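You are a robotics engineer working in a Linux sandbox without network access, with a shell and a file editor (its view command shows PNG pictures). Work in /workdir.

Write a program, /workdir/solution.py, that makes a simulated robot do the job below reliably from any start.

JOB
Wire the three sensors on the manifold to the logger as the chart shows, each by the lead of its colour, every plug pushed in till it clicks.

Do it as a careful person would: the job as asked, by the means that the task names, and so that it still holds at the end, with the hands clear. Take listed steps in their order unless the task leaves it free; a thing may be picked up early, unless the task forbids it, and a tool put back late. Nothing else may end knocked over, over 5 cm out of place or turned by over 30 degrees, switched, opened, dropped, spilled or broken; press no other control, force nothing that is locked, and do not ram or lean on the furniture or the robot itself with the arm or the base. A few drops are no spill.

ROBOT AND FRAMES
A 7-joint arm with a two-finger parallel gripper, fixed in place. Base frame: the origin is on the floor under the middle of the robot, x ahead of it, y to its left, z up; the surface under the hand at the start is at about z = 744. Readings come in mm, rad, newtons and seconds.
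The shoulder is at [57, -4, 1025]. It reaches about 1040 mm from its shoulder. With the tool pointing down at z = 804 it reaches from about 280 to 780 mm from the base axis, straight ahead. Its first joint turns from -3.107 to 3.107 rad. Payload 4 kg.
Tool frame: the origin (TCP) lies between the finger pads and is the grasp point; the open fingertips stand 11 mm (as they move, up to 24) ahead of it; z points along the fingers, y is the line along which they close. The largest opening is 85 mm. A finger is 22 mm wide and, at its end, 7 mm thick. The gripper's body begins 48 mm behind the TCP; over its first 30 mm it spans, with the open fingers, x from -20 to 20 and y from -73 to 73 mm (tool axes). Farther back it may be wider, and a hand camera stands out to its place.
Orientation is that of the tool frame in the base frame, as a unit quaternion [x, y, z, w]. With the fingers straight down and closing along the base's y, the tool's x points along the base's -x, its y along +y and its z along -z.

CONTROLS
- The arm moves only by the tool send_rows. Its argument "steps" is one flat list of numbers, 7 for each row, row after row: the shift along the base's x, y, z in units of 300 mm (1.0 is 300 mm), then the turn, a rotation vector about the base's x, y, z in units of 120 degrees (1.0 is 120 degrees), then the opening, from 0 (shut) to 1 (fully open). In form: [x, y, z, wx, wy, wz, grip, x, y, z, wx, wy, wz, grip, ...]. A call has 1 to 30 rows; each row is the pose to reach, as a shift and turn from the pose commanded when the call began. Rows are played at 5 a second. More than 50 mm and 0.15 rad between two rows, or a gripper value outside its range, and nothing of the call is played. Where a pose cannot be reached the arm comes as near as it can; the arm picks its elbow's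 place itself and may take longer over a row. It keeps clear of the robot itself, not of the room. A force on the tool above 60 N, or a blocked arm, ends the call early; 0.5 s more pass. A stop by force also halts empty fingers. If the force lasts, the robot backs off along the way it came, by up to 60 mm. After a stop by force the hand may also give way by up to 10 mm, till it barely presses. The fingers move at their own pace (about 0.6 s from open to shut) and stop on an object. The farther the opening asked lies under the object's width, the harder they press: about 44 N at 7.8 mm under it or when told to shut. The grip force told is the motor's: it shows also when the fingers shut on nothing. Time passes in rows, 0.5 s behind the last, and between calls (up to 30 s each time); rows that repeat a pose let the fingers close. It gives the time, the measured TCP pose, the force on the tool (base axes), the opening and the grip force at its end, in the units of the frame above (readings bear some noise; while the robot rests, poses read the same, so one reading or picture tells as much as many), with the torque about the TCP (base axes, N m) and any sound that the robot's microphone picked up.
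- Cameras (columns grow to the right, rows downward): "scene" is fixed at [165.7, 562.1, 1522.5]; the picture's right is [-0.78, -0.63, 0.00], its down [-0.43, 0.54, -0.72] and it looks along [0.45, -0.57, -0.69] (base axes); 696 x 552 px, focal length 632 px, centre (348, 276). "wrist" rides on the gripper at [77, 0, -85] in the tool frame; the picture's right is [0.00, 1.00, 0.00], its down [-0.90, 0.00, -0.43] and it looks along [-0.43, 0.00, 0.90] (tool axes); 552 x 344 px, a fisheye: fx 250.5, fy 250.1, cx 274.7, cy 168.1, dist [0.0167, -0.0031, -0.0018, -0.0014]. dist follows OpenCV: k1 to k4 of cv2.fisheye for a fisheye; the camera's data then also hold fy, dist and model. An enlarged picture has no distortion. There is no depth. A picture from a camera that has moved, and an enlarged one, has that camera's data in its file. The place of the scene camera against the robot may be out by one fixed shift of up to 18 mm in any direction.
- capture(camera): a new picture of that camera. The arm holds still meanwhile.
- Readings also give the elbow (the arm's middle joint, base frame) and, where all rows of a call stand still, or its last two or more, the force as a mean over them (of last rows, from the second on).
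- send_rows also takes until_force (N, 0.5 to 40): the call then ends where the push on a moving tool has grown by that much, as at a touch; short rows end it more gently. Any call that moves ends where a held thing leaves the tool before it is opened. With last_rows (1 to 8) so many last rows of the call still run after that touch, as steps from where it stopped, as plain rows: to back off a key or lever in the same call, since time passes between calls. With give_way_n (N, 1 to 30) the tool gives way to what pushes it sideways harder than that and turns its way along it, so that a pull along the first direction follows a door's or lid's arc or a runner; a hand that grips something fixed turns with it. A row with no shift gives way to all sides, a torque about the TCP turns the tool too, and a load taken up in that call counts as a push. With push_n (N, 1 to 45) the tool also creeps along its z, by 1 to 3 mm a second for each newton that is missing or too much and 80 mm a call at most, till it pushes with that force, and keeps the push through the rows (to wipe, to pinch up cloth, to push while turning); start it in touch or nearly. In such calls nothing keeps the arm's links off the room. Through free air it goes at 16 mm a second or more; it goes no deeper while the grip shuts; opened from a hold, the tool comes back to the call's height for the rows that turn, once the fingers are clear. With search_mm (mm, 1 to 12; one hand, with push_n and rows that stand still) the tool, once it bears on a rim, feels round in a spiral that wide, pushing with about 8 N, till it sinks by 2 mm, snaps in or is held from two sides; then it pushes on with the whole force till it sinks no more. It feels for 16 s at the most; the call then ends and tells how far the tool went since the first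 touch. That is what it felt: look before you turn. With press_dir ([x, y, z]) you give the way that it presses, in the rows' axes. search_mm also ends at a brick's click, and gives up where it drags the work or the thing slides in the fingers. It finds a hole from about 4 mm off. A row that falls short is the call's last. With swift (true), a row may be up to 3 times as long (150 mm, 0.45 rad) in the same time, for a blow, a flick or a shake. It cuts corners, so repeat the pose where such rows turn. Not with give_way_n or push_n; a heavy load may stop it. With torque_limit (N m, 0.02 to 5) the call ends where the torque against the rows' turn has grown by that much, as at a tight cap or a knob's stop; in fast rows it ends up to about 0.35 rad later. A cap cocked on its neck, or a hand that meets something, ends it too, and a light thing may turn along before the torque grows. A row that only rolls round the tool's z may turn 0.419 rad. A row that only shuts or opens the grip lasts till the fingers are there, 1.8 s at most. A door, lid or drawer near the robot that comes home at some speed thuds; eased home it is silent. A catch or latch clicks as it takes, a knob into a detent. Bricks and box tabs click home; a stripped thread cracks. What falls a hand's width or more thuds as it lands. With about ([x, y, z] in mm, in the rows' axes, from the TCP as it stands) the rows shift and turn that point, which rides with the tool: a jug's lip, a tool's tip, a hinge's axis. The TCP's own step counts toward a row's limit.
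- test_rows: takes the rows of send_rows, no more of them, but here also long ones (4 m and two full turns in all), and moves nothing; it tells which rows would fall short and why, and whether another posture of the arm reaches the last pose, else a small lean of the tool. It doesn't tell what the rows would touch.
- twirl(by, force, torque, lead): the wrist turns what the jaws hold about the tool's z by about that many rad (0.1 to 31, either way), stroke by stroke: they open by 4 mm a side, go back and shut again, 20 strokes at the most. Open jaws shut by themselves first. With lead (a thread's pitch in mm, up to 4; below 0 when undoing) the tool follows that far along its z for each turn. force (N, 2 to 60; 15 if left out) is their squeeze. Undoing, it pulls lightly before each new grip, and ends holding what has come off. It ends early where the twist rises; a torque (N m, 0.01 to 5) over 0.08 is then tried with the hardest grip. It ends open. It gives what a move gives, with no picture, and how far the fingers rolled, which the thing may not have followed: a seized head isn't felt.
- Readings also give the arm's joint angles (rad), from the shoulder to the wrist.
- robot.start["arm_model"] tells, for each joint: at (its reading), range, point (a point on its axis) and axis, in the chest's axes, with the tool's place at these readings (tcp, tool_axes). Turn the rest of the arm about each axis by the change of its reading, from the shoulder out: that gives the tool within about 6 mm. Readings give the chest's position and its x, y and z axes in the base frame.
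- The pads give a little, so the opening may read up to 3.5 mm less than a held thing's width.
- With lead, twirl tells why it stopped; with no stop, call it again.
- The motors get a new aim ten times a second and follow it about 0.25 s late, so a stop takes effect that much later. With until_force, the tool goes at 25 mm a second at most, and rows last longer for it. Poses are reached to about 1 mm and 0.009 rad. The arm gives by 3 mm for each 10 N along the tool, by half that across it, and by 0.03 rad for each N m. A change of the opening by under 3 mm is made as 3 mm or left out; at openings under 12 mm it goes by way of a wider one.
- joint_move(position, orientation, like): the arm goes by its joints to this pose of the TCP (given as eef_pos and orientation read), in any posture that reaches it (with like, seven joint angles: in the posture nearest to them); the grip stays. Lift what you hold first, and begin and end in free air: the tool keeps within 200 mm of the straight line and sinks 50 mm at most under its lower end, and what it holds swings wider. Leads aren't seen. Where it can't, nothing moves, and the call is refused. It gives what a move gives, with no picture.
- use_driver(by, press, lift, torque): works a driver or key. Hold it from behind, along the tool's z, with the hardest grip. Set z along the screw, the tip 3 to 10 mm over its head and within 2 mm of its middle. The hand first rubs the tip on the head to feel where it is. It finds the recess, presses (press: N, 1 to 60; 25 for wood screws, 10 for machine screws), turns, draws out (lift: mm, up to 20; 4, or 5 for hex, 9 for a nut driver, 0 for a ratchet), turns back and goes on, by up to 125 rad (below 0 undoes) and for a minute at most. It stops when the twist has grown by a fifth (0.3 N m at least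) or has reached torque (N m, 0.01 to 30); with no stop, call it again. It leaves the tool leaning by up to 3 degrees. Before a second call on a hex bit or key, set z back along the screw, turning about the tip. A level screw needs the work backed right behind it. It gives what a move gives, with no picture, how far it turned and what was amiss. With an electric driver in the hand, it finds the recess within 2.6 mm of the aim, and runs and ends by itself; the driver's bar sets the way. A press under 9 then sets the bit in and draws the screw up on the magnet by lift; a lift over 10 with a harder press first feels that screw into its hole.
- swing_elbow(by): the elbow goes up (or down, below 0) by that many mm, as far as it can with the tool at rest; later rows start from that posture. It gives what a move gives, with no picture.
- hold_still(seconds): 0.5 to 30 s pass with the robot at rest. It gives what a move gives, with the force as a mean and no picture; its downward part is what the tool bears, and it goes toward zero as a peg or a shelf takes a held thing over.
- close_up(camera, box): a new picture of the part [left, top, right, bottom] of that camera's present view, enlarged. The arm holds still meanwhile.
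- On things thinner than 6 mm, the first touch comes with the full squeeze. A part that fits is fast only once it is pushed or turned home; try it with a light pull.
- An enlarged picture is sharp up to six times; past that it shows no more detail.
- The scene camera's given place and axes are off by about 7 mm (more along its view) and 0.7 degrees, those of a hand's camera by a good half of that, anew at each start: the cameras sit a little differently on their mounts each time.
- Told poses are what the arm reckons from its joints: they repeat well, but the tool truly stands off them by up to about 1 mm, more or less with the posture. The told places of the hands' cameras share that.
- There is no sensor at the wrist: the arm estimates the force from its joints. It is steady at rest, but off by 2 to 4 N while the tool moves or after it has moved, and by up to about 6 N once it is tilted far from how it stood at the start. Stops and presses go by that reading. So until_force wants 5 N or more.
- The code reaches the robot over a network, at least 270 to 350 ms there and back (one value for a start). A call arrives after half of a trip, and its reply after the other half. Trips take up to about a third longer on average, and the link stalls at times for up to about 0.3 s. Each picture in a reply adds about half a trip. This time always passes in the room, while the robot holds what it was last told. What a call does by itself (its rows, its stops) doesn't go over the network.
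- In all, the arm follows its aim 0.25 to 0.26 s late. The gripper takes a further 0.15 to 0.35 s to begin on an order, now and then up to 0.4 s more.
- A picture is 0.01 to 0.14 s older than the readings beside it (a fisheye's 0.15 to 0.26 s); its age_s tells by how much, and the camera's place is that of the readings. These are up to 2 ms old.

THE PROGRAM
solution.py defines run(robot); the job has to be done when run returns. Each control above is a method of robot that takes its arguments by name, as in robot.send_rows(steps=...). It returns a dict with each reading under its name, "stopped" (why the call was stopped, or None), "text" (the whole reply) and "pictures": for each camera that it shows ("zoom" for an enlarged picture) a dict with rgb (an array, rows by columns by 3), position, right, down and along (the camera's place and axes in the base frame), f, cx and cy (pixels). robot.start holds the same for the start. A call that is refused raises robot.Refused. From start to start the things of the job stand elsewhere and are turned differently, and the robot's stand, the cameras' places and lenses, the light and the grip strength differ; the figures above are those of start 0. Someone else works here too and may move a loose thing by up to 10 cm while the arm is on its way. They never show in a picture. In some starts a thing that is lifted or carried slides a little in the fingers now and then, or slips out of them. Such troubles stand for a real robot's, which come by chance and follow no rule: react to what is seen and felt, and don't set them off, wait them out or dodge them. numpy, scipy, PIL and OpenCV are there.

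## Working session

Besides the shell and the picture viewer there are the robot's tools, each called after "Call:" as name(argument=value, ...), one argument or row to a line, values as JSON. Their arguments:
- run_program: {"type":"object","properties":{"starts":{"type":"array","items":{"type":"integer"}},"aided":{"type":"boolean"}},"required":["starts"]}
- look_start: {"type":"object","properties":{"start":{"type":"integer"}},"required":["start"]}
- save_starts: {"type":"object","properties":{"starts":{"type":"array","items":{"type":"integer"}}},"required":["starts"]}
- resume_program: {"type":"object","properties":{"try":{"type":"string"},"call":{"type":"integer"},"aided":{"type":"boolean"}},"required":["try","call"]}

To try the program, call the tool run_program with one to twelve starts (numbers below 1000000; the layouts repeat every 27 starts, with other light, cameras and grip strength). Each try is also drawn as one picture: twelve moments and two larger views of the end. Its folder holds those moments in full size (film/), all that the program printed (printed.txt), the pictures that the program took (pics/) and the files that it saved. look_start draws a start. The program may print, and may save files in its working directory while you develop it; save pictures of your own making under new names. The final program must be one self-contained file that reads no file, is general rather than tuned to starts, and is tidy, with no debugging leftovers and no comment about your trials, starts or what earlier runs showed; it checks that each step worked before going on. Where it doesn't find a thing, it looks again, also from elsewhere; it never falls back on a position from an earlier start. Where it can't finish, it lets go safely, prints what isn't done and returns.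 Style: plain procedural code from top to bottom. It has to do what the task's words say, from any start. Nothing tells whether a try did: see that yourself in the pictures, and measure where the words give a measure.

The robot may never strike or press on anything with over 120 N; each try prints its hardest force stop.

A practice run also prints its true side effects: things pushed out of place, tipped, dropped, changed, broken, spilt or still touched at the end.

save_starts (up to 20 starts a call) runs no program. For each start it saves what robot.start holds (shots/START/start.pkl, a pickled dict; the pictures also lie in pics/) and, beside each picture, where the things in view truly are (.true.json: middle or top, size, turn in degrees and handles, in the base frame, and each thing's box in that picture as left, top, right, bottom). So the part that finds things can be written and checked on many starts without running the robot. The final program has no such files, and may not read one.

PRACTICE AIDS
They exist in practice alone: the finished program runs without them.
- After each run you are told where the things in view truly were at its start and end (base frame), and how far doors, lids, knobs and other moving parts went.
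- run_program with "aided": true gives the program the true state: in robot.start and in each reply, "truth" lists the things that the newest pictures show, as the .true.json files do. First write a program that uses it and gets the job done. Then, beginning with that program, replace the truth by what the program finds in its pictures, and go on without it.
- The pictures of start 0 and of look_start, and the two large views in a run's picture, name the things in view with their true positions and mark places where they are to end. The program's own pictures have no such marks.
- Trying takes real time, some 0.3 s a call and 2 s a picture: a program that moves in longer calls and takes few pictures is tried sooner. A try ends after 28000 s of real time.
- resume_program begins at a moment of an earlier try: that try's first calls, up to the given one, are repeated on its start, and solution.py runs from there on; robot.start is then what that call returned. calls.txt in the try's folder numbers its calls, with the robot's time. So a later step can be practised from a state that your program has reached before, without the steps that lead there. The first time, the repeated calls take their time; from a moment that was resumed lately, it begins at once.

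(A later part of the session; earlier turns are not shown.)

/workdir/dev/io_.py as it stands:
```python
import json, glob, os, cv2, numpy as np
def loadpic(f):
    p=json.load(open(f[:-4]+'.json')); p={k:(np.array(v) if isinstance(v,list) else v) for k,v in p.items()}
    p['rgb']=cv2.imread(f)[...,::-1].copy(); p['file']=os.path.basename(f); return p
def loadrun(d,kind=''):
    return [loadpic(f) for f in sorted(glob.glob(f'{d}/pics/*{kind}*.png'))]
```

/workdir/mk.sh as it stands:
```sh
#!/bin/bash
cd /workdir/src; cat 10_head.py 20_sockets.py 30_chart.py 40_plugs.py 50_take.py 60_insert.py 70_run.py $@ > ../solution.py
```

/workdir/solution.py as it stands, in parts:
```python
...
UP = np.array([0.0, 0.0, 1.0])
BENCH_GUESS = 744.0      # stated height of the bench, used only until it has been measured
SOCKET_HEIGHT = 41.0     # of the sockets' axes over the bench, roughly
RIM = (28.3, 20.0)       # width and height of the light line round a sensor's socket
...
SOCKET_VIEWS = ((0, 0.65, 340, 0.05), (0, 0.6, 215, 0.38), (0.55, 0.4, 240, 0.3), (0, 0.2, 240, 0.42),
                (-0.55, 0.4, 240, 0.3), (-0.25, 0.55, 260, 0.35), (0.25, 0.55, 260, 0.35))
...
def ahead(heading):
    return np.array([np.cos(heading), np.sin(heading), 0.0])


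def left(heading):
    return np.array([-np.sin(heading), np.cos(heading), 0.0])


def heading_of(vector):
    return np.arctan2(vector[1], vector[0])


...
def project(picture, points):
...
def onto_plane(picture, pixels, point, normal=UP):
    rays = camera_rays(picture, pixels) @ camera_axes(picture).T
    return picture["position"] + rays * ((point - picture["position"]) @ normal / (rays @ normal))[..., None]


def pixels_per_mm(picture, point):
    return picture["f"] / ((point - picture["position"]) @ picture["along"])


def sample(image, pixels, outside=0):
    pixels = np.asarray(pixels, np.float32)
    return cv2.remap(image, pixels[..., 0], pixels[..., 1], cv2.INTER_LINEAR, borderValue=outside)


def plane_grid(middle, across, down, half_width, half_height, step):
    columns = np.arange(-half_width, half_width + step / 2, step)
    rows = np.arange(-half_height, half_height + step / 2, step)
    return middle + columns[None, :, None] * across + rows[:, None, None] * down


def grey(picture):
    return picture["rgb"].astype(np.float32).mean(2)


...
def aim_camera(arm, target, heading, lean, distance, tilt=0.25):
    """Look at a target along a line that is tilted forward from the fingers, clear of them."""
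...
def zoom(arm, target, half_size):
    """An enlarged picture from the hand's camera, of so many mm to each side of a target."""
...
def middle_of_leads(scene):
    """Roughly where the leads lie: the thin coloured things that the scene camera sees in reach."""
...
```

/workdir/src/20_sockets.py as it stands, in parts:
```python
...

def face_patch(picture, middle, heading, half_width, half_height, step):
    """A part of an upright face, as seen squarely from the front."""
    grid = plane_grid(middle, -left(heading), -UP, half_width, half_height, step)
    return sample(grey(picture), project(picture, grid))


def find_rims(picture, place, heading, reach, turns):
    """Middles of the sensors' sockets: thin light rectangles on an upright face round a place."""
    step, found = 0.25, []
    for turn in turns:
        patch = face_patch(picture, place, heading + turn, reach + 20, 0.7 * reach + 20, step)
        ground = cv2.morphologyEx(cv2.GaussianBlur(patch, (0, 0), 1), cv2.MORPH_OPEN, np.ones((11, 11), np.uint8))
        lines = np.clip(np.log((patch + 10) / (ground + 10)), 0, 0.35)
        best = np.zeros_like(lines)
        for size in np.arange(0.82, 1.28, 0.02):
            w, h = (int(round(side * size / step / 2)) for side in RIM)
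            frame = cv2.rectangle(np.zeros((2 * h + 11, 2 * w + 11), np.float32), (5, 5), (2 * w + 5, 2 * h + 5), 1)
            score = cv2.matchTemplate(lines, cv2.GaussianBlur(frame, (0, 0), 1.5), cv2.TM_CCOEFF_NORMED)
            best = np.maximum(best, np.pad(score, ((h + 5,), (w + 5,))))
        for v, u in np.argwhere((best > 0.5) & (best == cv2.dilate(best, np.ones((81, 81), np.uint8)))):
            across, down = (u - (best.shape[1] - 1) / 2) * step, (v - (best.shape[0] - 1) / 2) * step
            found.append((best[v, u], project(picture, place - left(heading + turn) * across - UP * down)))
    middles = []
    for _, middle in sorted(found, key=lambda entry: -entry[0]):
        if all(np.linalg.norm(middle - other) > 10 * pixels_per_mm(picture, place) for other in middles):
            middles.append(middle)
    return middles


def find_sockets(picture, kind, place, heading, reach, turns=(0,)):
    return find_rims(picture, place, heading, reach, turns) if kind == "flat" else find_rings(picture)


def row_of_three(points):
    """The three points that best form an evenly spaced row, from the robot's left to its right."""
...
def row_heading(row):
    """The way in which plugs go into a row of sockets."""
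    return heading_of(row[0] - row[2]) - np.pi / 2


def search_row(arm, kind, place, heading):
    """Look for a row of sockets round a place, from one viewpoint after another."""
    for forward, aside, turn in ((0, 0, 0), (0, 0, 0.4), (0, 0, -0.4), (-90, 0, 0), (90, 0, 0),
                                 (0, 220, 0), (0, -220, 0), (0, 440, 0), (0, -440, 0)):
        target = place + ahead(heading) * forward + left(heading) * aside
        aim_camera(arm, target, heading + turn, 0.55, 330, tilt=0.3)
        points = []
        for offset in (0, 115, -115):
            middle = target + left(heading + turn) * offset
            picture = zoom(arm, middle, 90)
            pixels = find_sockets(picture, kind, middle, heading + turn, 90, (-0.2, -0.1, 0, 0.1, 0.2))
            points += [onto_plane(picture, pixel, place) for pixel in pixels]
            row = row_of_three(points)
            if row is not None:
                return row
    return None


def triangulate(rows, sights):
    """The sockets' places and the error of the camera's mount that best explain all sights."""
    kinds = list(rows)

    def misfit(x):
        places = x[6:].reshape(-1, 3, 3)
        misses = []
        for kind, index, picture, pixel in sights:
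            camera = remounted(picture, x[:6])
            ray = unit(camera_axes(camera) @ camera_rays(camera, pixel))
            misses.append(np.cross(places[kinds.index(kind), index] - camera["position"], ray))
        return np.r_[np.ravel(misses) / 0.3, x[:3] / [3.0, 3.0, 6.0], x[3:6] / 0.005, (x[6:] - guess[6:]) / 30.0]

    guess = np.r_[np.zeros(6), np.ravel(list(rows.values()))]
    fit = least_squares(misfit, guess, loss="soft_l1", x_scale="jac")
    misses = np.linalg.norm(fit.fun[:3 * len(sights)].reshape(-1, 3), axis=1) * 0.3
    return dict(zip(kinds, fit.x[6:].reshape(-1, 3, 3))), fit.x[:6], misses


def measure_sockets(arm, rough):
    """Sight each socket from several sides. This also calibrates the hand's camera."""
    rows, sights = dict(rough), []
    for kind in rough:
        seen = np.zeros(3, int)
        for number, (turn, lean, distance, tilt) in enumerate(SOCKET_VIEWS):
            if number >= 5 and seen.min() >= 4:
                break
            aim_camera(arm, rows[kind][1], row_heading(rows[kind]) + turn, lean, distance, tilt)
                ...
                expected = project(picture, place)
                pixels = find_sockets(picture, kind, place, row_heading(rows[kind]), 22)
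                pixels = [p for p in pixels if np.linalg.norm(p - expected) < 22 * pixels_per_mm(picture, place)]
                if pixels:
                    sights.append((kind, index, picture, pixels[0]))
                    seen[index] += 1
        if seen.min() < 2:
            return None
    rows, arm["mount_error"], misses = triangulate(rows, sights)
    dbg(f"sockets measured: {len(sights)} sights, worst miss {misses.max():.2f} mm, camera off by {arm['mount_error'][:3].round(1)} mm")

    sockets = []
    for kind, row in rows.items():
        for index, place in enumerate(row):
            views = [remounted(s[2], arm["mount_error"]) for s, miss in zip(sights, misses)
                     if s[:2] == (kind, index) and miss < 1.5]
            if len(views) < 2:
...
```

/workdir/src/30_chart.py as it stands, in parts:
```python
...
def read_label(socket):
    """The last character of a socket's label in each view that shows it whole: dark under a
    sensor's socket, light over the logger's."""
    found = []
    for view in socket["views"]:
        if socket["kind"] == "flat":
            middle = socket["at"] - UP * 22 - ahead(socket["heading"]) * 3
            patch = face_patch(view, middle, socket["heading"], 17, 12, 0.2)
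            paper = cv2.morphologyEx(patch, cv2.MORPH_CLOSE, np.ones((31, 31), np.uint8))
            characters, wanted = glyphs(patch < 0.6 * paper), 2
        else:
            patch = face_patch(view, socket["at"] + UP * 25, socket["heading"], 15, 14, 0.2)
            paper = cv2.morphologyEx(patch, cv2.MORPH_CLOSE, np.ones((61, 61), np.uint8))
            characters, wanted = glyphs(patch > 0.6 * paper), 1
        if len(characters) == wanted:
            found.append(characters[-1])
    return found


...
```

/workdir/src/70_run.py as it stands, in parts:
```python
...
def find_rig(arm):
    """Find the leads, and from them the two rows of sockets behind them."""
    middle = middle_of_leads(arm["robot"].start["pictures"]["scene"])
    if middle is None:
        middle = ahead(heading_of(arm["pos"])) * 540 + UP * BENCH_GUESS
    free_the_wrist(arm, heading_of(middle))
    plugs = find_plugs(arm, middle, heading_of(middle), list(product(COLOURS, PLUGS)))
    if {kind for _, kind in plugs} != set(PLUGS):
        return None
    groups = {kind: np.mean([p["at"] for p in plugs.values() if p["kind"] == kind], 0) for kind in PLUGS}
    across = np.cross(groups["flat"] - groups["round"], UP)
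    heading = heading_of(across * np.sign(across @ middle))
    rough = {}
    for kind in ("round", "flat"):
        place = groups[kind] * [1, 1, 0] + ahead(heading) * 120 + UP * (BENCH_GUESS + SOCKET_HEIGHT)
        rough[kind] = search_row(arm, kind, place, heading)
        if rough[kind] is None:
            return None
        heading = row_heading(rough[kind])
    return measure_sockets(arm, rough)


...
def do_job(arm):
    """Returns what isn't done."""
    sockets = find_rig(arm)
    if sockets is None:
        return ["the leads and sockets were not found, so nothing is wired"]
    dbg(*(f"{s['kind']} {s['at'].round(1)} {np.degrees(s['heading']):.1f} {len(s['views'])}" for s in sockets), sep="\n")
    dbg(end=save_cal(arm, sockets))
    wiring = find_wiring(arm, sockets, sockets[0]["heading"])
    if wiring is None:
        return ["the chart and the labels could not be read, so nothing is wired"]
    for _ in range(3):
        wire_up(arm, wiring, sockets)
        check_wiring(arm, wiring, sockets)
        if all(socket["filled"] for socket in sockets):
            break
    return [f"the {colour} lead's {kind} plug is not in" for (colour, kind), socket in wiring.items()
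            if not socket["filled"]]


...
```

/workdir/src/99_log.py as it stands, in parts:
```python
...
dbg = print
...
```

```bash
cd /workdir; grep -n -A12 "^('red', 'round')" runs/017_start16/out.txt | cut -c1-170; grep -n "until_force': 15" runs/017_start16/log.txt | cut -c1-260 | tail -9
```

```text
80:('red', 'round') [641. -59. 754.] True 0
81-  above [0] 0.89
82-  both [642.4 -58.5 754. ] [ 9.  -0.2  0.6] 1.079 0.9
83-  grip {'heading': 0.16, 'opening': 33.42, 'cost': 0.0, 'covered': 0.0, 'turn': 0.0, 'lean': 0.25, 'hold': -4.32, 'gap': 18.81}
84-  down [ 0.2 -0.3  0.5]
85-  shut 18.9 19.4
86-  held [-0.1  0.  -0. ] [-0.  -0.2 -0.5] 1.072 0.75
87-  check ('red', 'round') [4.1 0.7 0. ] 0.09
88-{'red-round': 28.7, 'yellow-round': -3.5}
89-('yellow', 'round') [600.  -2. 754.] False 0
90-  above [0] 0.9
91-  both [601.   -1.5 754.1] [14.1 -1.8 -0.2] 1.08 0.91
92-  grip {'heading': 0.25, 'opening': 33.43, 'cost': 0.0, 'covered': 0.0, 'turn': 0.0, 'lean': 0.25, 'hold': -4.32, 'gap': 27.51}
--
105:('red', 'round') [538. -42. 754.] False 1
106-  above [0] 0.85
107-  both [541.6 -41.2 754.8] [12.2 -1.7 -0.4] 1.082 0.87
108-  grip {'heading': 0.21, 'opening': 33.47, 'cost': 0.0, 'covered': 0.0, 'turn': 0.0, 'lean': 0.25, 'hold': -4.33, 'gap': 75.2}
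109-  down [0.7 0.  0.3]
110-  shut 18.9 19.5
111-  held [-1.5  0.1 -0.1] [-0.   0.4 -0.1] 1.058 0.67
112-  sight [ 3.1 -0.3 -2.1] [ 0.  -4.5  0.1] 0.66
113-  room 10.0 0.18
114-  near [-4.3  0.   0.3]
115-  touch [ 1.3  0.2 -0.3]
116-  12 [ 2.1 -0.2  0.4] [-11.8, 0.2, 2.9] False
117-  !! 436.3 the tool went since the first touch: [5.3, 1.8, 1.9]
119:send_rows 321.3 {'until_force': 15} [633.8, -59.9, 828.1] F [1.5, -0.2, -1.2] op 18.9 q [-0.8, 1.1, -1.2, 1.6, -1.9, -1.0, -0.6] sw -0.84 el 1218 []
120:send_rows 323.5 {'until_force': 15} [602.9, -62.1, 828.3] F [1.7, 1.6, 1.4] op 18.9 q [-0.8, 1.1, -1.2, 1.7, -1.9, -1.0, -0.7] sw -0.82 el 1235 []
121:send_rows 327.4 {'until_force': 15} [533.9, -41.8, 828.8] F [1.2, 0.6, 0.7] op 18.9 q [-0.8, 1.0, -1.2, 1.9, -1.9, -0.9, -0.9] sw -0.78 el 1269 []
133:send_rows 357.7 {'until_force': 15} [592.4, -3.1, 827.1] F [0.6, -1.2, -0.6] op 18.9 q [-0.7, 1.1, -1.3, 1.8, -1.9, -1.0, -0.7] sw -0.83 el 1233 []
134:send_rows 359.3 {'until_force': 15} [593.7, -2.1, 828.0] F [0.3, -0.9, 0.8] op 18.9 q [-0.7, 1.0, -1.2, 1.8, -1.9, -1.0, -0.9] sw -0.80 el 1246 []
135:send_rows 363.6 {'until_force': 15} [604.1, -83.1, 826.9] F [-0.6, 2.7, 0.3] op 18.9 q [-0.8, 1.1, -1.2, 1.7, -1.9, -1.0, -0.7] sw -0.83 el 1231 []
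153:send_rows 404.4 {'until_force': 15} [533.5, -43.3, 827.5] F [0.6, 0.0, -2.3] op 18.9 q [-0.9, 1.0, -1.3, 1.9, -1.9, -0.9, -0.7] sw -0.79 el 1260 []
154:send_rows 405.8 {'until_force': 15} [532.8, -41.5, 828.0] F [0.9, -0.5, 0.7] op 18.9 q [-0.9, 1.0, -1.2, 2.0, -1.8, -0.9, -1.0] sw -0.77 el 1273 []
155:send_rows 409.9 {'until_force': 15} [601.8, -7.7, 827.7] F [-1.3, -0.7, 0.4] op 18.9 q [-0.7, 1.0, -1.2, 1.7, -1.9, -1.0, -0.9] sw -0.79 el 1247 []
```

View /workdir/runs/017_start16/film.png

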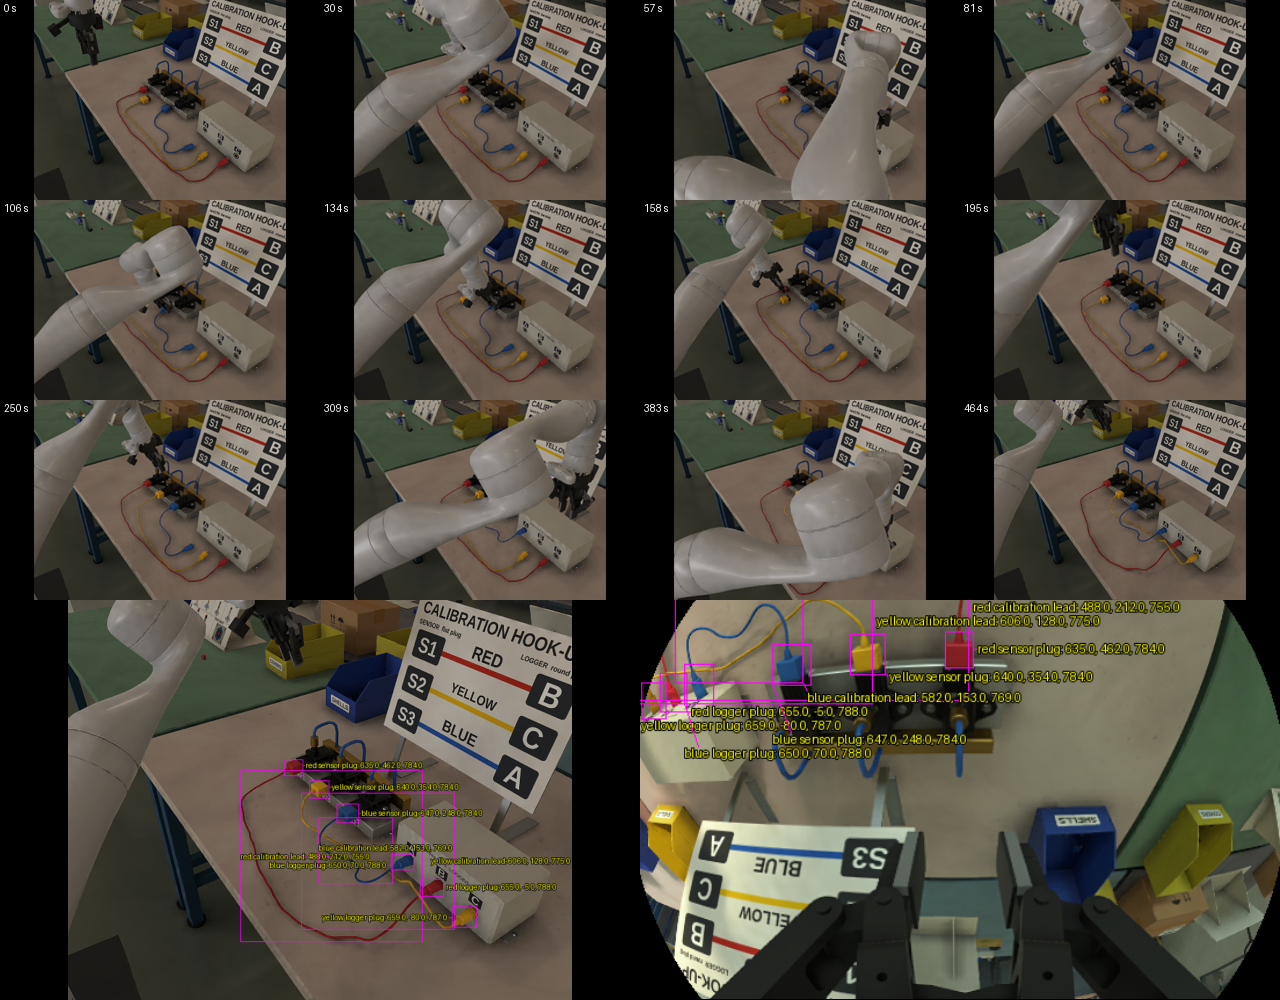

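```bash
cd /workdir; python - <<'E'
import re
p='src/20_sockets.py'; s=open(p).read()
a=s.index('def find_rims'); b=s.index('def find_sockets')
s=s[:a]+'''def is_frame(window):
    """Whether a light line runs along each of the four edges of a window."""
    rows, columns = np.median(window, 1), np.median(window, 0)
    return min(rows[:10].max(), rows[-10:].max(), columns[:10].max(), columns[-10:].max()) > 0.05


def light_frames(patch, step):
    """The score, row and column of each thin light rectangle of about a rim's size."""
    ground = cv2.morphologyEx(cv2.GaussianBlur(patch, (0, 0), 1), cv2.MORPH_OPEN, np.ones((11, 11), np.uint8))
    lines = np.clip(np.log((patch + 10) / (ground + 10)), 0, 0.35)
    best, halves = np.zeros_like(lines), np.zeros((*lines.shape, 2), int)
    for size in np.arange(0.82, 1.28, 0.02):
        w, h = (int(round(side * size / step / 2)) + 5 for side in RIM)
        frame = cv2.rectangle(np.zeros((2 * h + 1, 2 * w + 1), np.float32), (5, 5), (2 * w - 5, 2 * h - 5), 1)
        score = cv2.matchTemplate(lines, cv2.GaussianBlur(frame, (0, 0), 1.5), cv2.TM_CCOEFF_NORMED)
        score = np.pad(score, ((h,), (w,)))
        halves[score > np.maximum(best, 0.5)] = w, h
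        best = np.maximum(best, score)
    found = []
    for v, u in np.argwhere((best > 0.5) & (best == cv2.dilate(best, np.ones((41, 41), np.uint8)))):
        w, h = halves[v, u]
        if is_frame(lines[v - h:v + h + 1, u - w:u + w + 1]):
            found.append((best[v, u], v, u))
    return found


def find_rims(picture, place, heading, reach, turns):
    """Middles of the sensors' sockets: thin light rectangles on an upright face round a place."""
    step, found = 0.25, []
    for turn in turns:
        pixels = project(picture, face_grid(place, heading + turn, reach + 20, 0.7 * reach + 20, step))
        found += [(score, pixels[v, u]) for score, v, u in light_frames(sample(grey(picture), pixels), step)]
    middles = []
    for _, middle in sorted(found, key=lambda entry: -entry[0]):
        if all(np.linalg.norm(middle - other) > 10 * pixels_per_mm(picture, place) for other in middles):
            middles.append(middle)
    return middles


'''+s[b:]
a=s.index('def face_patch'); b=s.index('def is_frame')
s=s[:a]+'''def face_grid(middle, heading, half_width, half_height, step):
    return plane_grid(middle, -left(heading), -UP, half_width, half_height, step)


def face_patch(picture, middle, heading, half_width, half_height):
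    """A part of an upright face, as seen squarely from the front."""
    return sample(grey(picture), project(picture, face_grid(middle, heading, half_width, half_height, 0.2)))


'''+s[b:]
a=s.index('def search_row'); b=s.index('def triangulate')
s=s[:a]+'''def spot_row(arm, kind, target, heading):
    """The rough places of a row of sockets, if it is in view from before a target."""
    aim_camera(arm, target, heading, 0.55, 330, tilt=0.3)
    points, row = [], None
    for offset in (0, 115, -115):
        middle = target + left(heading) * offset
        picture = zoom(arm, middle, 90)
        pixels = find_sockets(picture, kind, middle, heading, 90, (-0.2, -0.1, 0, 0.1, 0.2))
        points += [onto_plane(picture, pixel, target) for pixel in pixels]
        row = row_of_three(points)
        if row is not None:
            break
    return row


def sight_row(arm, kind, row):
    """Sights of each socket of a row from several sides. None if one of them doesn't show."""
    sights, seen = [], np.zeros(3, int)
    for number, (turn, lean, distance, tilt) in enumerate(SOCKET_VIEWS):
        if (number >= 5 and seen.min() >= 4) or number - seen.min() >= 4:
            break
        aim_camera(arm, row[1], row_heading(row) + turn, lean, distance, tilt)
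        for index, place in enumerate(row):
            picture = zoom(arm, place, 45)
            pixels = [pixel for pixel in find_sockets(picture, kind, place, row_heading(row), 22)
                      if np.linalg.norm(pixel - project(picture, place)) < 22 * pixels_per_mm(picture, place)]
            if pixels:
                sights.append((kind, index, picture, pixels[0]))
                seen[index] += 1
    return sights if seen.min() >= 2 else None


def search_row(arm, kind, place, heading):
    """Look for a row of sockets round a place, from one viewpoint after another."""
    for forward, aside, turn in ((0, 0, 0), (0, 0, 0.4), (0, 0, -0.4), (-90, 0, 0), (90, 0, 0),
                                 (0, 220, 0), (0, -220, 0), (0, 440, 0), (0, -440, 0)):
        row = spot_row(arm, kind, place + ahead(heading) * forward + left(heading) * aside, heading + turn)
        sights = None if row is None else sight_row(arm, kind, row)
        if sights:
            return row, sights
        dbg("  no row", kind, row)
    return None, []


'''+s[b:]
a=s.index('def measure_sockets'); b=s.index('    rows, arm["mount_error"], misses')
s=s[:a]+'''def measure_sockets(arm, rows, sights):
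    """The sockets' exact places, if the sights agree. This also calibrates the hand's camera."""
'''+s[b:]
open(p,'w').write(s)

p='src/30_chart.py'; s=open(p).read()
s=s.replace('17, 12, 0.2)','17, 12)').replace('15, 14, 0.2)','15, 14)')
open(p,'w').write(s)

p='src/70_run.py'; s=open(p).read()
s=s.replace('''    rough = {}
    for kind in ("round", "flat"):
        place = groups[kind] * [1, 1, 0] + ahead(heading) * 120 + UP * (BENCH_GUESS + SOCKET_HEIGHT)
        rough[kind] = search_row(arm, kind, place, heading)
        if rough[kind] is None:
            return None
        heading = row_heading(rough[kind])
    return measure_sockets(arm, rough)
''','''    rows, sights = {}, []
    for kind in ("round", "flat"):
        place = groups[kind] * [1, 1, 0] + ahead(heading) * 120 + UP * (BENCH_GUESS + SOCKET_HEIGHT)
        rows[kind], seen = search_row(arm, kind, place, heading)
        if not seen:
            return None
        heading = row_heading(rows[kind])
        sights += seen
    return measure_sockets(arm, rows, sights)
''')
s=s.replace('''    middle = middle_of_leads(arm["robot"].start["pictures"]["scene"])
''','''    arm["mount_error"] = np.zeros(6)
    middle = middle_of_leads(arm["robot"].start["pictures"]["scene"])
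''')
s=s.replace('''    sockets = find_rig(arm)
    if sockets is None:
''','''    sockets = find_rig(arm) or find_rig(arm)
    if sockets is None:
''')
open(p,'w').write(s)
E
./mk.sh 99_log.py; cat > dev/t11.py <<'E'
import sys,time; sys.path.insert(0,'/workdir'); sys.path.insert(0,'/workdir/dev')
from solution import *
from io_ import *
p=loadpic('runs/017_start22/pics/014_zoom.png')
h,w=p['rgb'].shape[:2]
place=onto_plane(p,(w/2,h/2),UP*785)
heading=heading_of(p['along'])
t=time.time()
px=find_rims(p,place,heading,90,(-0.2,-0.1,0,0.1,0.2))
print(len(px),time.time()-t)
for q in px[:12]: print(q.round(), onto_plane(p,q,place).round())
E
python dev/t11.py
```

```text
1 1.0911900997161865
[285. 264.] [614. 376. 785.]
```

Call:
run_program(
  starts=[22,4,5,9,10,11,13,15,17,21,23,24],
)

```text
start 22: the program ran to its end; ended at 414 s after 254 calls; force stops 0; side effects: none; picture: runs/018_start22/film.png
truly, at the start (base frame, mm): red calibration lead middle [378.0, 161.0, 752.0]; red sensor plug middle [554.0, 442.0, 761.0], turned -81.0 degrees; red logger plug middle [444.0, -140.0, 759.0], turned -81.0 degrees; yellow calibration lead middle [388.0, 158.0, 752.0]; yellow sensor plug middle [489.0, 367.0, 761.0], turned -84.0 degrees; yellow logger plug middle [475.0, 6.0, 759.0], turned -54.0 degrees; blue calibration lead middle [423.0, 195.0, 753.0]; blue sensor plug middle [477.0, 317.0, 761.0], turned -66.0 degrees; blue logger plug middle [520.0, 135.0, 759.0], turned -63.0 degrees
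truly, at the end (base frame, mm): red calibration lead middle [437.0, 244.0, 759.0]; red sensor plug middle [598.0, 484.0, 790.0], turned -92.0 degrees; red logger plug middle [575.0, 17.0, 792.0], turned -92.0 degrees; yellow calibration lead middle [496.0, 166.0, 763.0]; yellow sensor plug middle [594.0, 377.0, 790.0], turned -92.0 degrees; yellow logger plug middle [572.0, -56.0, 792.0], turned -93.0 degrees; blue calibration lead middle [501.0, 183.0, 773.0]; blue sensor plug middle [590.0, 270.0, 790.0], turned -92.0 degrees; blue logger plug middle [578.0, 90.0, 792.0], turned -92.0 degrees
Done: all six plugs snapped in and sit as the chart shows.

start 4: the program ran to its end; ended at 404 s after 250 calls; force stops 0; side effects: none; picture: runs/018_start4/film.png
truly, at the start (base frame, mm): red calibration lead middle [302.0, 320.0, 732.0]; red sensor plug middle [436.0, 565.0, 745.0], turned -107.0 degrees; red logger plug middle [396.0, 7.0, 742.0], turned -113.0 degrees; yellow calibration lead middle [365.0, 273.0, 736.0]; yellow sensor plug middle [383.0, 472.0, 745.0], turned -109.0 degrees; yellow logger plug middle [534.0, 108.0, 742.0], turned -79.0 degrees; blue calibration lead middle [411.0, 257.0, 737.0]; blue sensor plug middle [459.0, 353.0, 745.0], turned -95.0 degrees; blue logger plug middle [512.0, 200.0, 742.0], turned -55.0 degrees
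truly, at the end (base frame, mm): red calibration lead middle [392.0, 326.0, 744.0]; red sensor plug middle [492.0, 603.0, 776.0], turned -77.0 degrees; red logger plug middle [602.0, 143.0, 774.0], turned -77.0 degrees; yellow calibration lead middle [482.0, 253.0, 746.0]; yellow sensor plug middle [518.0, 493.0, 776.0], turned -76.0 degrees; yellow logger plug middle [618.0, 75.0, 774.0], turned -77.0 degrees; blue calibration lead middle [484.0, 280.0, 755.0]; blue sensor plug middle [543.0, 384.0, 776.0], turned -76.0 degrees; blue logger plug middle [587.0, 212.0, 774.0], turned -77.0 degrees
Done: all six plugs snapped in and sit as the chart shows.

start 5: the program ran to its end; ended at 445 s after 271 calls; force stops 0; side effects: none; picture: runs/018_start5/film.png
truly, at the start (base frame, mm): red calibration lead middle [337.0, 284.0, 746.0]; red sensor plug middle [404.0, 547.0, 755.0], turned -136.0 degrees; red logger plug middle [408.0, -56.0, 753.0], turned -133.0 degrees; yellow calibration lead middle [405.0, 225.0, 746.0]; yellow sensor plug middle [457.0, 451.0, 755.0], turned -65.0 degrees; yellow logger plug middle [558.0, 80.0, 753.0], turned -69.0 degrees; blue calibration lead middle [453.0, 238.0, 747.0]; blue sensor plug middle [491.0, 342.0, 755.0], turned -79.0 degrees; blue logger plug middle [553.0, 144.0, 753.0], turned -86.0 degrees
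truly, at the end (base frame, mm): red calibration lead middle [416.0, 241.0, 753.0]; red sensor plug middle [559.0, 515.0, 784.0], turned -87.0 degrees; red logger plug middle [584.0, 47.0, 786.0], turned -87.0 degrees; yellow calibration lead middle [489.0, 184.0, 757.0]; yellow sensor plug middle [565.0, 406.0, 785.0], turned -86.0 degrees; yellow logger plug middle [588.0, -25.0, 786.0], turned -87.0 degrees; blue calibration lead middle [504.0, 211.0, 767.0]; blue sensor plug middle [572.0, 298.0, 785.0], turned -86.0 degrees; blue logger plug middle [580.0, 119.0, 785.0], turned -87.0 degrees
Done: all six plugs snapped in and sit as the chart shows.

start 9: the program ran to its end; ended at 409 s after 252 calls; force stops 0; side effects: none; picture: runs/018_start9/film.png
truly, at the start (base frame, mm): red calibration lead middle [375.0, 291.0, 742.0]; red sensor plug middle [427.0, 641.0, 750.0], turned -53.0 degrees; red logger plug middle [520.0, -1.0, 747.0], turned -71.0 degrees; yellow calibration lead middle [345.0, 301.0, 741.0]; yellow sensor plug middle [441.0, 488.0, 750.0], turned -74.0 degrees; yellow logger plug middle [497.0, 140.0, 747.0], turned -86.0 degrees; blue calibration lead middle [409.0, 292.0, 741.0]; blue sensor plug middle [459.0, 384.0, 750.0], turned -97.0 degrees; blue logger plug middle [519.0, 217.0, 747.0], turned -79.0 degrees
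truly, at the end (base frame, mm): red calibration lead middle [377.0, 352.0, 748.0]; red sensor plug middle [519.0, 597.0, 781.0], turned -85.0 degrees; red logger plug middle [559.0, 127.0, 779.0], turned -85.0 degrees; yellow calibration lead middle [458.0, 264.0, 751.0]; yellow sensor plug middle [528.0, 486.0, 781.0], turned -85.0 degrees; yellow logger plug middle [564.0, 56.0, 779.0], turned -86.0 degrees; blue calibration lead middle [462.0, 278.0, 762.0]; blue sensor plug middle [537.0, 374.0, 781.0], turned -85.0 degrees; blue logger plug middle [553.0, 197.0, 779.0], turned -85.0 degrees
Done: all six plugs snapped in and sit as the chart shows.

start 10: the program ran to its end; ended at 421 s after 252 calls; force stops 0; side effects: none; picture: runs/018_start10/film.png
truly, at the start (base frame, mm): red calibration lead middle [336.0, 301.0, 738.0]; red sensor plug middle [400.0, 604.0, 745.0], turned -77.0 degrees; red logger plug middle [521.0, 60.0, 743.0], turned -58.0 degrees; yellow calibration lead middle [338.0, 295.0, 737.0]; yellow sensor plug middle [436.0, 501.0, 745.0], turned -78.0 degrees; yellow logger plug middle [456.0, 108.0, 743.0], turned -77.0 degrees; blue calibration lead middle [432.0, 249.0, 737.0]; blue sensor plug middle [484.0, 367.0, 745.0], turned -73.0 degrees; blue logger plug middle [521.0, 204.0, 743.0], turned -44.0 degrees
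truly, at the end (base frame, mm): red calibration lead middle [384.0, 352.0, 744.0]; red sensor plug middle [499.0, 630.0, 774.0], turned -80.0 degrees; red logger plug middle [571.0, 169.0, 775.0], turned -80.0 degrees; yellow calibration lead middle [461.0, 302.0, 749.0]; yellow sensor plug middle [516.0, 525.0, 774.0], turned -80.0 degrees; yellow logger plug middle [583.0, 98.0, 776.0], turned -81.0 degrees; blue calibration lead middle [466.0, 318.0, 757.0]; blue sensor plug middle [534.0, 420.0, 774.0], turned -80.0 degrees; blue logger plug middle [560.0, 240.0, 775.0], turned -80.0 degrees
Done: all six plugs snapped in and sit as the chart shows.

start 11: the program ran to its end; ended at 428 s after 253 calls; force stops 0; side effects: none; picture: runs/018_start11/film.png
truly, at the start (base frame, mm): red calibration lead middle [376.0, 127.0, 697.0]; red sensor plug middle [583.0, 335.0, 751.0], turned -94.0 degrees; red logger plug middle [401.0, -166.0, 748.0], turned -128.0 degrees; yellow calibration lead middle [484.0, 99.0, 742.0]; yellow sensor plug middle [615.0, 275.0, 751.0], turned -114.0 degrees; yellow logger plug middle [532.0, -133.0, 749.0], turned -112.0 degrees; blue calibration lead middle [536.0, 87.0, 743.0]; blue sensor plug middle [630.0, 82.0, 751.0], turned -155.0 degrees; blue logger plug middle [574.0, -18.0, 749.0], turned -126.0 degrees
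truly, at the end (base frame, mm): red calibration lead middle [490.0, 130.0, 750.0]; red sensor plug middle [703.0, 336.0, 780.0], turned -102.0 degrees; red logger plug middle [597.0, -120.0, 782.0], turned -103.0 degrees; yellow calibration lead middle [542.0, 35.0, 753.0]; yellow sensor plug middle [679.0, 230.0, 780.0], turned -102.0 degrees; yellow logger plug middle [581.0, -191.0, 781.0], turned -103.0 degrees; blue calibration lead middle [553.0, 49.0, 762.0]; blue sensor plug middle [655.0, 125.0, 780.0], turned -103.0 degrees; blue logger plug middle [613.0, -50.0, 782.0], turned -103.0 degrees
Done: all six plugs snapped in and sit as the chart shows.

start 13: the program ran to its end; ended at 526 s after 300 calls; force stops 0; side effects: none; picture: runs/018_start13/film.png
truly, at the start (base frame, mm): red calibration lead middle [364.0, 160.0, 703.0]; red sensor plug middle [370.0, 459.0, 752.0], turned -64.0 degrees; red logger plug middle [590.0, -43.0, 749.0], turned -81.0 degrees; yellow calibration lead middle [447.0, 196.0, 743.0]; yellow sensor plug middle [467.0, 417.0, 752.0], turned -67.0 degrees; yellow logger plug middle [619.0, 58.0, 749.0], turned -67.0 degrees; blue calibration lead middle [464.0, 163.0, 743.0]; blue sensor plug middle [452.0, 315.0, 752.0], turned -33.0 degrees; blue logger plug middle [577.0, 105.0, 749.0], turned -58.0 degrees
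truly, at the end (base frame, mm): red calibration lead middle [464.0, 281.0, 750.0]; red sensor plug middle [569.0, 554.0, 783.0], turned -79.0 degrees; red logger plug middle [666.0, 89.0, 781.0], turned -79.0 degrees; yellow calibration lead middle [549.0, 213.0, 754.0]; yellow sensor plug middle [592.0, 442.0, 783.0], turned -79.0 degrees; yellow logger plug middle [679.0, 20.0, 781.0], turned -79.0 degrees; blue calibration lead middle [552.0, 226.0, 761.0]; blue sensor plug middle [614.0, 329.0, 784.0], turned -79.0 degrees; blue logger plug middle [652.0, 159.0, 781.0], turned -78.0 degrees
Done: all six plugs snapped in and sit as the chart shows.

start 15: the program ran to its end; ended at 412 s after 255 calls; force stops 0; side effects: none; picture: runs/018_start15/film.png
truly, at the start (base frame, mm): red calibration lead middle [395.0, 193.0, 751.0]; red sensor plug middle [544.0, 433.0, 760.0], turned -127.0 degrees; red logger plug middle [441.0, -119.0, 757.0], turned -132.0 degrees; yellow calibration lead middle [433.0, 153.0, 751.0]; yellow sensor plug middle [581.0, 372.0, 760.0], turned -63.0 degrees; yellow logger plug middle [471.0, -26.0, 757.0], turned -64.0 degrees; blue calibration lead middle [422.0, 147.0, 754.0]; blue sensor plug middle [504.0, 218.0, 760.0], turned -114.0 degrees; blue logger plug middle [496.0, 36.0, 757.0], turned -108.0 degrees
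truly, at the end (base frame, mm): red calibration lead middle [427.0, 163.0, 759.0]; red sensor plug middle [612.0, 400.0, 790.0], turned -100.0 degrees; red logger plug middle [537.0, -64.0, 790.0], turned -99.0 degrees; yellow calibration lead middle [473.0, 97.0, 766.0]; yellow sensor plug middle [594.0, 292.0, 790.0], turned -99.0 degrees; yellow logger plug middle [525.0, -134.0, 789.0], turned -99.0 degrees; blue calibration lead middle [484.0, 104.0, 765.0]; blue sensor plug middle [577.0, 183.0, 790.0], turned -99.0 degrees; blue logger plug middle [548.0, 7.0, 790.0], turned -99.0 degrees
Done: all six plugs snapped in and sit as the chart shows.

start 17: the program ran to its end; ended at 473 s after 267 calls; force stops 0; side effects: none; picture: runs/018_start17/film.png
truly, at the start (base frame, mm): red calibration lead middle [463.0, 212.0, 735.0]; red sensor plug middle [514.0, 512.0, 744.0], turned -74.0 degrees; red logger plug middle [663.0, -17.0, 741.0], turned -74.0 degrees; yellow calibration lead middle [507.0, 194.0, 735.0]; yellow sensor plug middle [551.0, 435.0, 744.0], turned -44.0 degrees; yellow logger plug middle [658.0, 68.0, 741.0], turned -59.0 degrees; blue calibration lead middle [471.0, 139.0, 738.0]; blue sensor plug middle [537.0, 256.0, 745.0], turned -56.0 degrees; blue logger plug middle [554.0, 56.0, 742.0], turned -74.0 degrees
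truly, at the end (base frame, mm): red calibration lead middle [513.0, 244.0, 743.0]; red sensor plug middle [614.0, 521.0, 775.0], turned -80.0 degrees; red logger plug middle [699.0, 56.0, 773.0], turned -80.0 degrees; yellow calibration lead middle [586.0, 187.0, 746.0]; yellow sensor plug middle [633.0, 410.0, 775.0], turned -80.0 degrees; yellow logger plug middle [711.0, -12.0, 773.0], turned -80.0 degrees; blue calibration lead middle [591.0, 209.0, 759.0]; blue sensor plug middle [653.0, 299.0, 775.0], turned -80.0 degrees; blue logger plug middle [687.0, 125.0, 774.0], turned -81.0 degrees
Done: all six plugs snapped in and sit as the chart shows.

start 21: the program ran to its end; ended at 512 s after 282 calls; force stops 0; side effects: none; picture: runs/018_start21/film.png
truly, at the start (base frame, mm): red calibration lead middle [435.0, 290.0, 740.0]; red sensor plug middle [556.0, 588.0, 748.0], turned -73.0 degrees; red logger plug middle [578.0, -23.0, 745.0], turned -114.0 degrees; yellow calibration lead middle [453.0, 272.0, 740.0]; yellow sensor plug middle [474.0, 486.0, 748.0], turned -81.0 degrees; yellow logger plug middle [589.0, 148.0, 745.0], turned -39.0 degrees; blue calibration lead middle [458.0, 342.0, 741.0]; blue sensor plug middle [567.0, 438.0, 748.0], turned -70.0 degrees; blue logger plug middle [511.0, 238.0, 745.0], turned -94.0 degrees
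truly, at the end (base frame, mm): red calibration lead middle [450.0, 318.0, 747.0]; red sensor plug middle [589.0, 577.0, 779.0], turned -89.0 degrees; red logger plug middle [594.0, 105.0, 776.0], turned -90.0 degrees; yellow calibration lead middle [504.0, 248.0, 749.0]; yellow sensor plug middle [590.0, 465.0, 778.0], turned -89.0 degrees; yellow logger plug middle [594.0, 35.0, 776.0], turned -90.0 degrees; blue calibration lead middle [510.0, 270.0, 759.0]; blue sensor plug middle [591.0, 353.0, 778.0], turned -90.0 degrees; blue logger plug middle [594.0, 176.0, 776.0], turned -90.0 degrees
Done: all six plugs snapped in and sit as the chart shows.

start 23: the program ran to its end; ended at 415 s after 243 calls; force stops 0; side effects: none; picture: runs/018_start23/film.png
truly, at the start (base frame, mm): red calibration lead middle [451.0, 60.0, 744.0]; red sensor plug middle [583.0, 303.0, 753.0], turned -126.0 degrees; red logger plug middle [571.0, -202.0, 751.0], turned -88.0 degrees; yellow calibration lead middle [422.0, 63.0, 741.0]; yellow sensor plug middle [497.0, 228.0, 753.0], turned -119.0 degrees; yellow logger plug middle [523.0, -166.0, 751.0], turned -95.0 degrees; blue calibration lead middle [539.0, 105.0, 745.0]; blue sensor plug middle [638.0, 154.0, 753.0], turned -141.0 degrees; blue logger plug middle [567.0, -22.0, 751.0], turned -108.0 degrees
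truly, at the end (base frame, mm): red calibration lead middle [577.0, 101.0, 752.0]; red sensor plug middle [704.0, 376.0, 784.0], turned -91.0 degrees; red logger plug middle [699.0, -97.0, 783.0], turned -91.0 degrees; yellow calibration lead middle [602.0, 55.0, 758.0]; yellow sensor plug middle [702.0, 263.0, 784.0], turned -91.0 degrees; yellow logger plug middle [698.0, -169.0, 783.0], turned -91.0 degrees; blue calibration lead middle [617.0, 64.0, 762.0]; blue sensor plug middle [701.0, 150.0, 784.0], turned -91.0 degrees; blue logger plug middle [700.0, -25.0, 783.0], turned -91.0 degrees
Done: all six plugs snapped in and sit as the chart shows.

start 24: the program ran to its end; ended at 402 s after 248 calls; force stops 0; side effects: none; picture: runs/018_start24/film.png
truly, at the start (base frame, mm): red calibration lead middle [376.0, 170.0, 740.0]; red sensor plug middle [467.0, 434.0, 750.0], turned -117.0 degrees; red logger plug middle [513.0, -119.0, 747.0], turned -102.0 degrees; yellow calibration lead middle [458.0, 141.0, 741.0]; yellow sensor plug middle [576.0, 329.0, 750.0], turned -94.0 degrees; yellow logger plug middle [550.0, -60.0, 747.0], turned -94.0 degrees; blue calibration lead middle [430.0, 137.0, 743.0]; blue sensor plug middle [504.0, 266.0, 750.0], turned -71.0 degrees; blue logger plug middle [487.0, -5.0, 747.0], turned -120.0 degrees
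truly, at the end (base frame, mm): red calibration lead middle [453.0, 190.0, 748.0]; red sensor plug middle [626.0, 439.0, 781.0], turned -92.0 degrees; red logger plug middle [605.0, -35.0, 780.0], turned -92.0 degrees; yellow calibration lead middle [524.0, 113.0, 752.0]; yellow sensor plug middle [620.0, 325.0, 781.0], turned -92.0 degrees; yellow logger plug middle [601.0, -107.0, 780.0], turned -93.0 degrees; blue calibration lead middle [528.0, 128.0, 759.0]; blue sensor plug middle [615.0, 211.0, 781.0], turned -93.0 degrees; blue logger plug middle [608.0, 38.0, 780.0], turned -93.0 degrees
Done: all six plugs snapped in and sit as the chart shows.
```

```bash
cd /workdir; python dev/sumry.py runs/018_start* | grep -v "^Done\|^sockets" | sed 's/ re>[0-9]*//; s/ w-[01]\.[0-9]//'
```

```text
== runs/018_start10
br: 12>7 20>8 27>13*
rr: 12>7 20>12*
bf: 12>8 20>13*
yf: 12>2 se>6 20>6 27>11*
rf: !310.4 out of reach, approached a 12>5 20>6 27>11*
yr: [c8 cov113 t0.0 gap79] 12>1 se>6 20>6 27>7 33>7 39>13* ckyr+0.6/.96 ckrr-0.8/.96 ckbr-0.1/.97 ckbf+0.4/.94 ckyf-0.8/.94 ckrf-1.6/.94
== runs/018_start11
yr: 12>6 20>7 27>12*
br: 12>6 20>8 27>12*
bf: 12>4 se>7 20>7 27>7 33>8 39>8 45>12*
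yf: 12>2 se>6 20>6 27>12*
rf: 12>2 se>6 20>6 27>11*
rr: 12>1 se>6 20>11* ckyr+0.4/.93 ckrr+0.3/.95 ckbr-0.2/.95 ckbf-1.0/.94 ckyf-0.3/.86 ckrf-0.9/.95 !428.1 out of reach, approached a
== runs/018_start13
yr: 12>3 se>7 20>7 27>8 33>8 39>10 45>11 45>12 <sight [-6.7 -0.2 1.5] [ 0. -6. -1.4] 0.45> 12>-0 se>13 20>13 27>13 33>13 39>13 45>13 45>13 re>13 <sight [-4.7 -0.7 1.2] [-0. 12.8 -3.1] 0.34> room -2.3 0.32 ckyr+1.9/.16
br: 12>0 se>7 20>8 27>9 33>12*
rr: 12>5 20>7 27>11*
yf: 12>8 20>9 27>13*
rf: <sight [-0.3 0.1 -7.9] [ 0.2 -11.4 -0.1] 0.84> 12>6 20>7 27>9 33>12*
bf: [c5 cov93 t0.0 gap85] 12>9 20>14*
yr: 12>8 20>9 27>9 33>9 39>10 45>18* ckyr+0.0/.95 ckrr+0.2/.97 ckbr-0.3/.95 ckbf+0.1/.95 ckyf-0.4/.95 ckrf-1.0/.94 !526.2 out of reach, approached a
== runs/018_start15
yf: 12>2 se>6 20>6 27>11*
rf: 12>6 20>10*
bf: room 2.6 0.46 12>1 se>5 20>6 27>6 33>11*
yr: 12>6 20>8 27>8 33>9 39>18*
br: 12>8 20>12*
rr: [c5 cov47 t0.0 gap27] 12>7 20>8 27>12* ckyr+0.0/.95 ckrr+0.3/.97 ckbr+1.1/.96 ckbf-0.5/.95 ckyf-0.2/.94 ckrf-0.1/.94 !412.1 out of reach, approached a
== runs/018_start17
yf: 12>6 20>7 27>13*
rf: 12>1 se>6 20>6 27>7 33>8 39>12*
bf: 12>6 20>7 27>12*
br: [c5 cov34 t0.0 gap101] 12>2 se>6 20>7 27>11*
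yr: ckyr+1.4/.17
rr: 12>3 se>7 20>7 27>12*
yr: 12>2 se>7 20>7 27>12* ckyr+0.8/.94 ckrr+0.5/.96 ckbr+0.2/.96 ckbf-0.1/.94 ckyf-0.4/.94 ckrf-0.6/.95
== runs/018_start21
no row flat None
no row flat None
no row flat None
bf: 12>6 20>8 27>12*
rf: 12>2 se>7 20>7 27>12*
yf: 12>7 20>12*
yr: [c14 cov0 t-0.6 gap3] <held [-4.9 0. 0. ] [-0. -2.6 0.6] 1.033 0.67> ckyr+3.5/.08
yr: [c4 cov0 t-0.2 gap5] 12>4 se>7 20>8 27>12*
rr: 12>5 20>7 27>11*
br: [c5 cov31 t0.0 gap50] 12>3 se>7 20>8 27>12* ckyr-0.5/.96 ckrr-0.2/.96 ckbr+0.4/.97 ckbf-0.6/.94 ckyf-0.3/.95 ckrf-0.1/.95 !511.8 out of reach, approached a
== runs/018_start22
yr: 12>0 se>10 20>11*
rf: !149.3 out of reach, approached a 12>6 20>12*
br: 12>4 se>7 20>7 27>8 33>13*
bf: 12>7 20>9 27>13*
yf: 12>6 20>8 27>9 33>13*
rr: 12>-1 se>6 20>11* ckyr+0.7/.93 ckrr+0.4/.96 ckbr-0.4/.97 ckbf+0.1/.94 ckyf-0.4/.94 ckrf-0.7/.95 !414.2 out of reach, approached a
== runs/018_start23
bf: 12>9 20>13*
rf: 12>8 20>13*
br: 12>-0 se>5 20>5 27>10*
rr: 12>8 20>13*
yf: 12>8 20>10 27>14*
yr: [c8 cov112 t0.0 gap124] 12>-0 se>4 20>5 27>5 33>5 39>5 45>6 !390.7 the arm was blocked; the c 45>16* ckyr+0.6/.96 ckrr+0.1/.89 ckbr+0.1/.95 ckbf-0.2/.94 ckyf-0.4/.93 ckrf-0.4/.94 !414.8 out of reach, approached a
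== runs/018_start24
yr: 12>8 20>8 27>10 33>18*
br: 12>1 se>7 20>12*
yf: 12>9 20>13*
bf: 12>8 20>9 27>14*
rr: 12>0 se>6 20>10*
rf: 12>7 20>8 27>13* ckyr+0.5/.96 ckrr-0.1/.97 ckbr-0.0/.95 ckbf-0.1/.94 ckyf-0.6/.94 ckrf-0.9/.94 !402.3 out of reach, approached a
== runs/018_start4
yr: <sight [ 3.4 -0.1 -3. ] [-0. -5.5 0.3] 0.65> 12>7 20>8 27>8 33>10 39>16*
rf: !160.9 out of reach, approached a 12>7 20>13*
br: <sight [ 4. 0.2 -3.3] [-0. -5.4 0.3] 0.66> 12>9 20>9 27>11 33>11 39>16*
bf: 12>7 20>13*
yf: 12>8 20>13*
rr: <sight [ 2.6 -0.1 -2. ] [ 0. -4.1 -0.1] 0.56> 12>5 20>8 27>7 33>8 39>8 45>10 45>16* ckyr-0.2/.94 ckrr-0.3/.96 ckbr+0.0/.93 ckbf-0.2/.93 ckyf-0.2/.95 ckrf-0.5/.95
== runs/018_start5
 missrr missrr missrr missrr
yr: 12>6 20>9 27>13*
br: 12>7 20>7 27>10 33>13*
bf: 12>9 20>14*
yf: 12>6 20>10*
rf: <sight [ 0.5 0.1 -4.6] [-0.2 -4.8 -0.2] 0.93> 12>2 se>6 20>7 27>7 33>8 39>13*
rr: 12>-0 se>4 20>5 27>6 33>10* ckyr+1.0/.94 ckrr+0.8/.96 ckbr-0.8/.92 ckbf+0.8/.94 ckyf-0.5/.94 ckrf-1.3/.95 !445.1 out of reach, approached a
== runs/018_start9
yr: 12>1 se>6 20>7 27>11*
br: 12>5 20>7 27>12*
rr: 12>3 se>6 20>8 27>12*
bf: 12>7 20>8 27>8 33>13*
rf: 12>6 20>7 27>12*
yf: 12>7 20>13* ckyr+0.8/.95 ckrr-0.1/.96 ckbr-0.2/.96 ckbf+0.2/.94 ckyf-0.4/.95 ckrf-1.4/.95 !409.0 out of reach, approached a
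```

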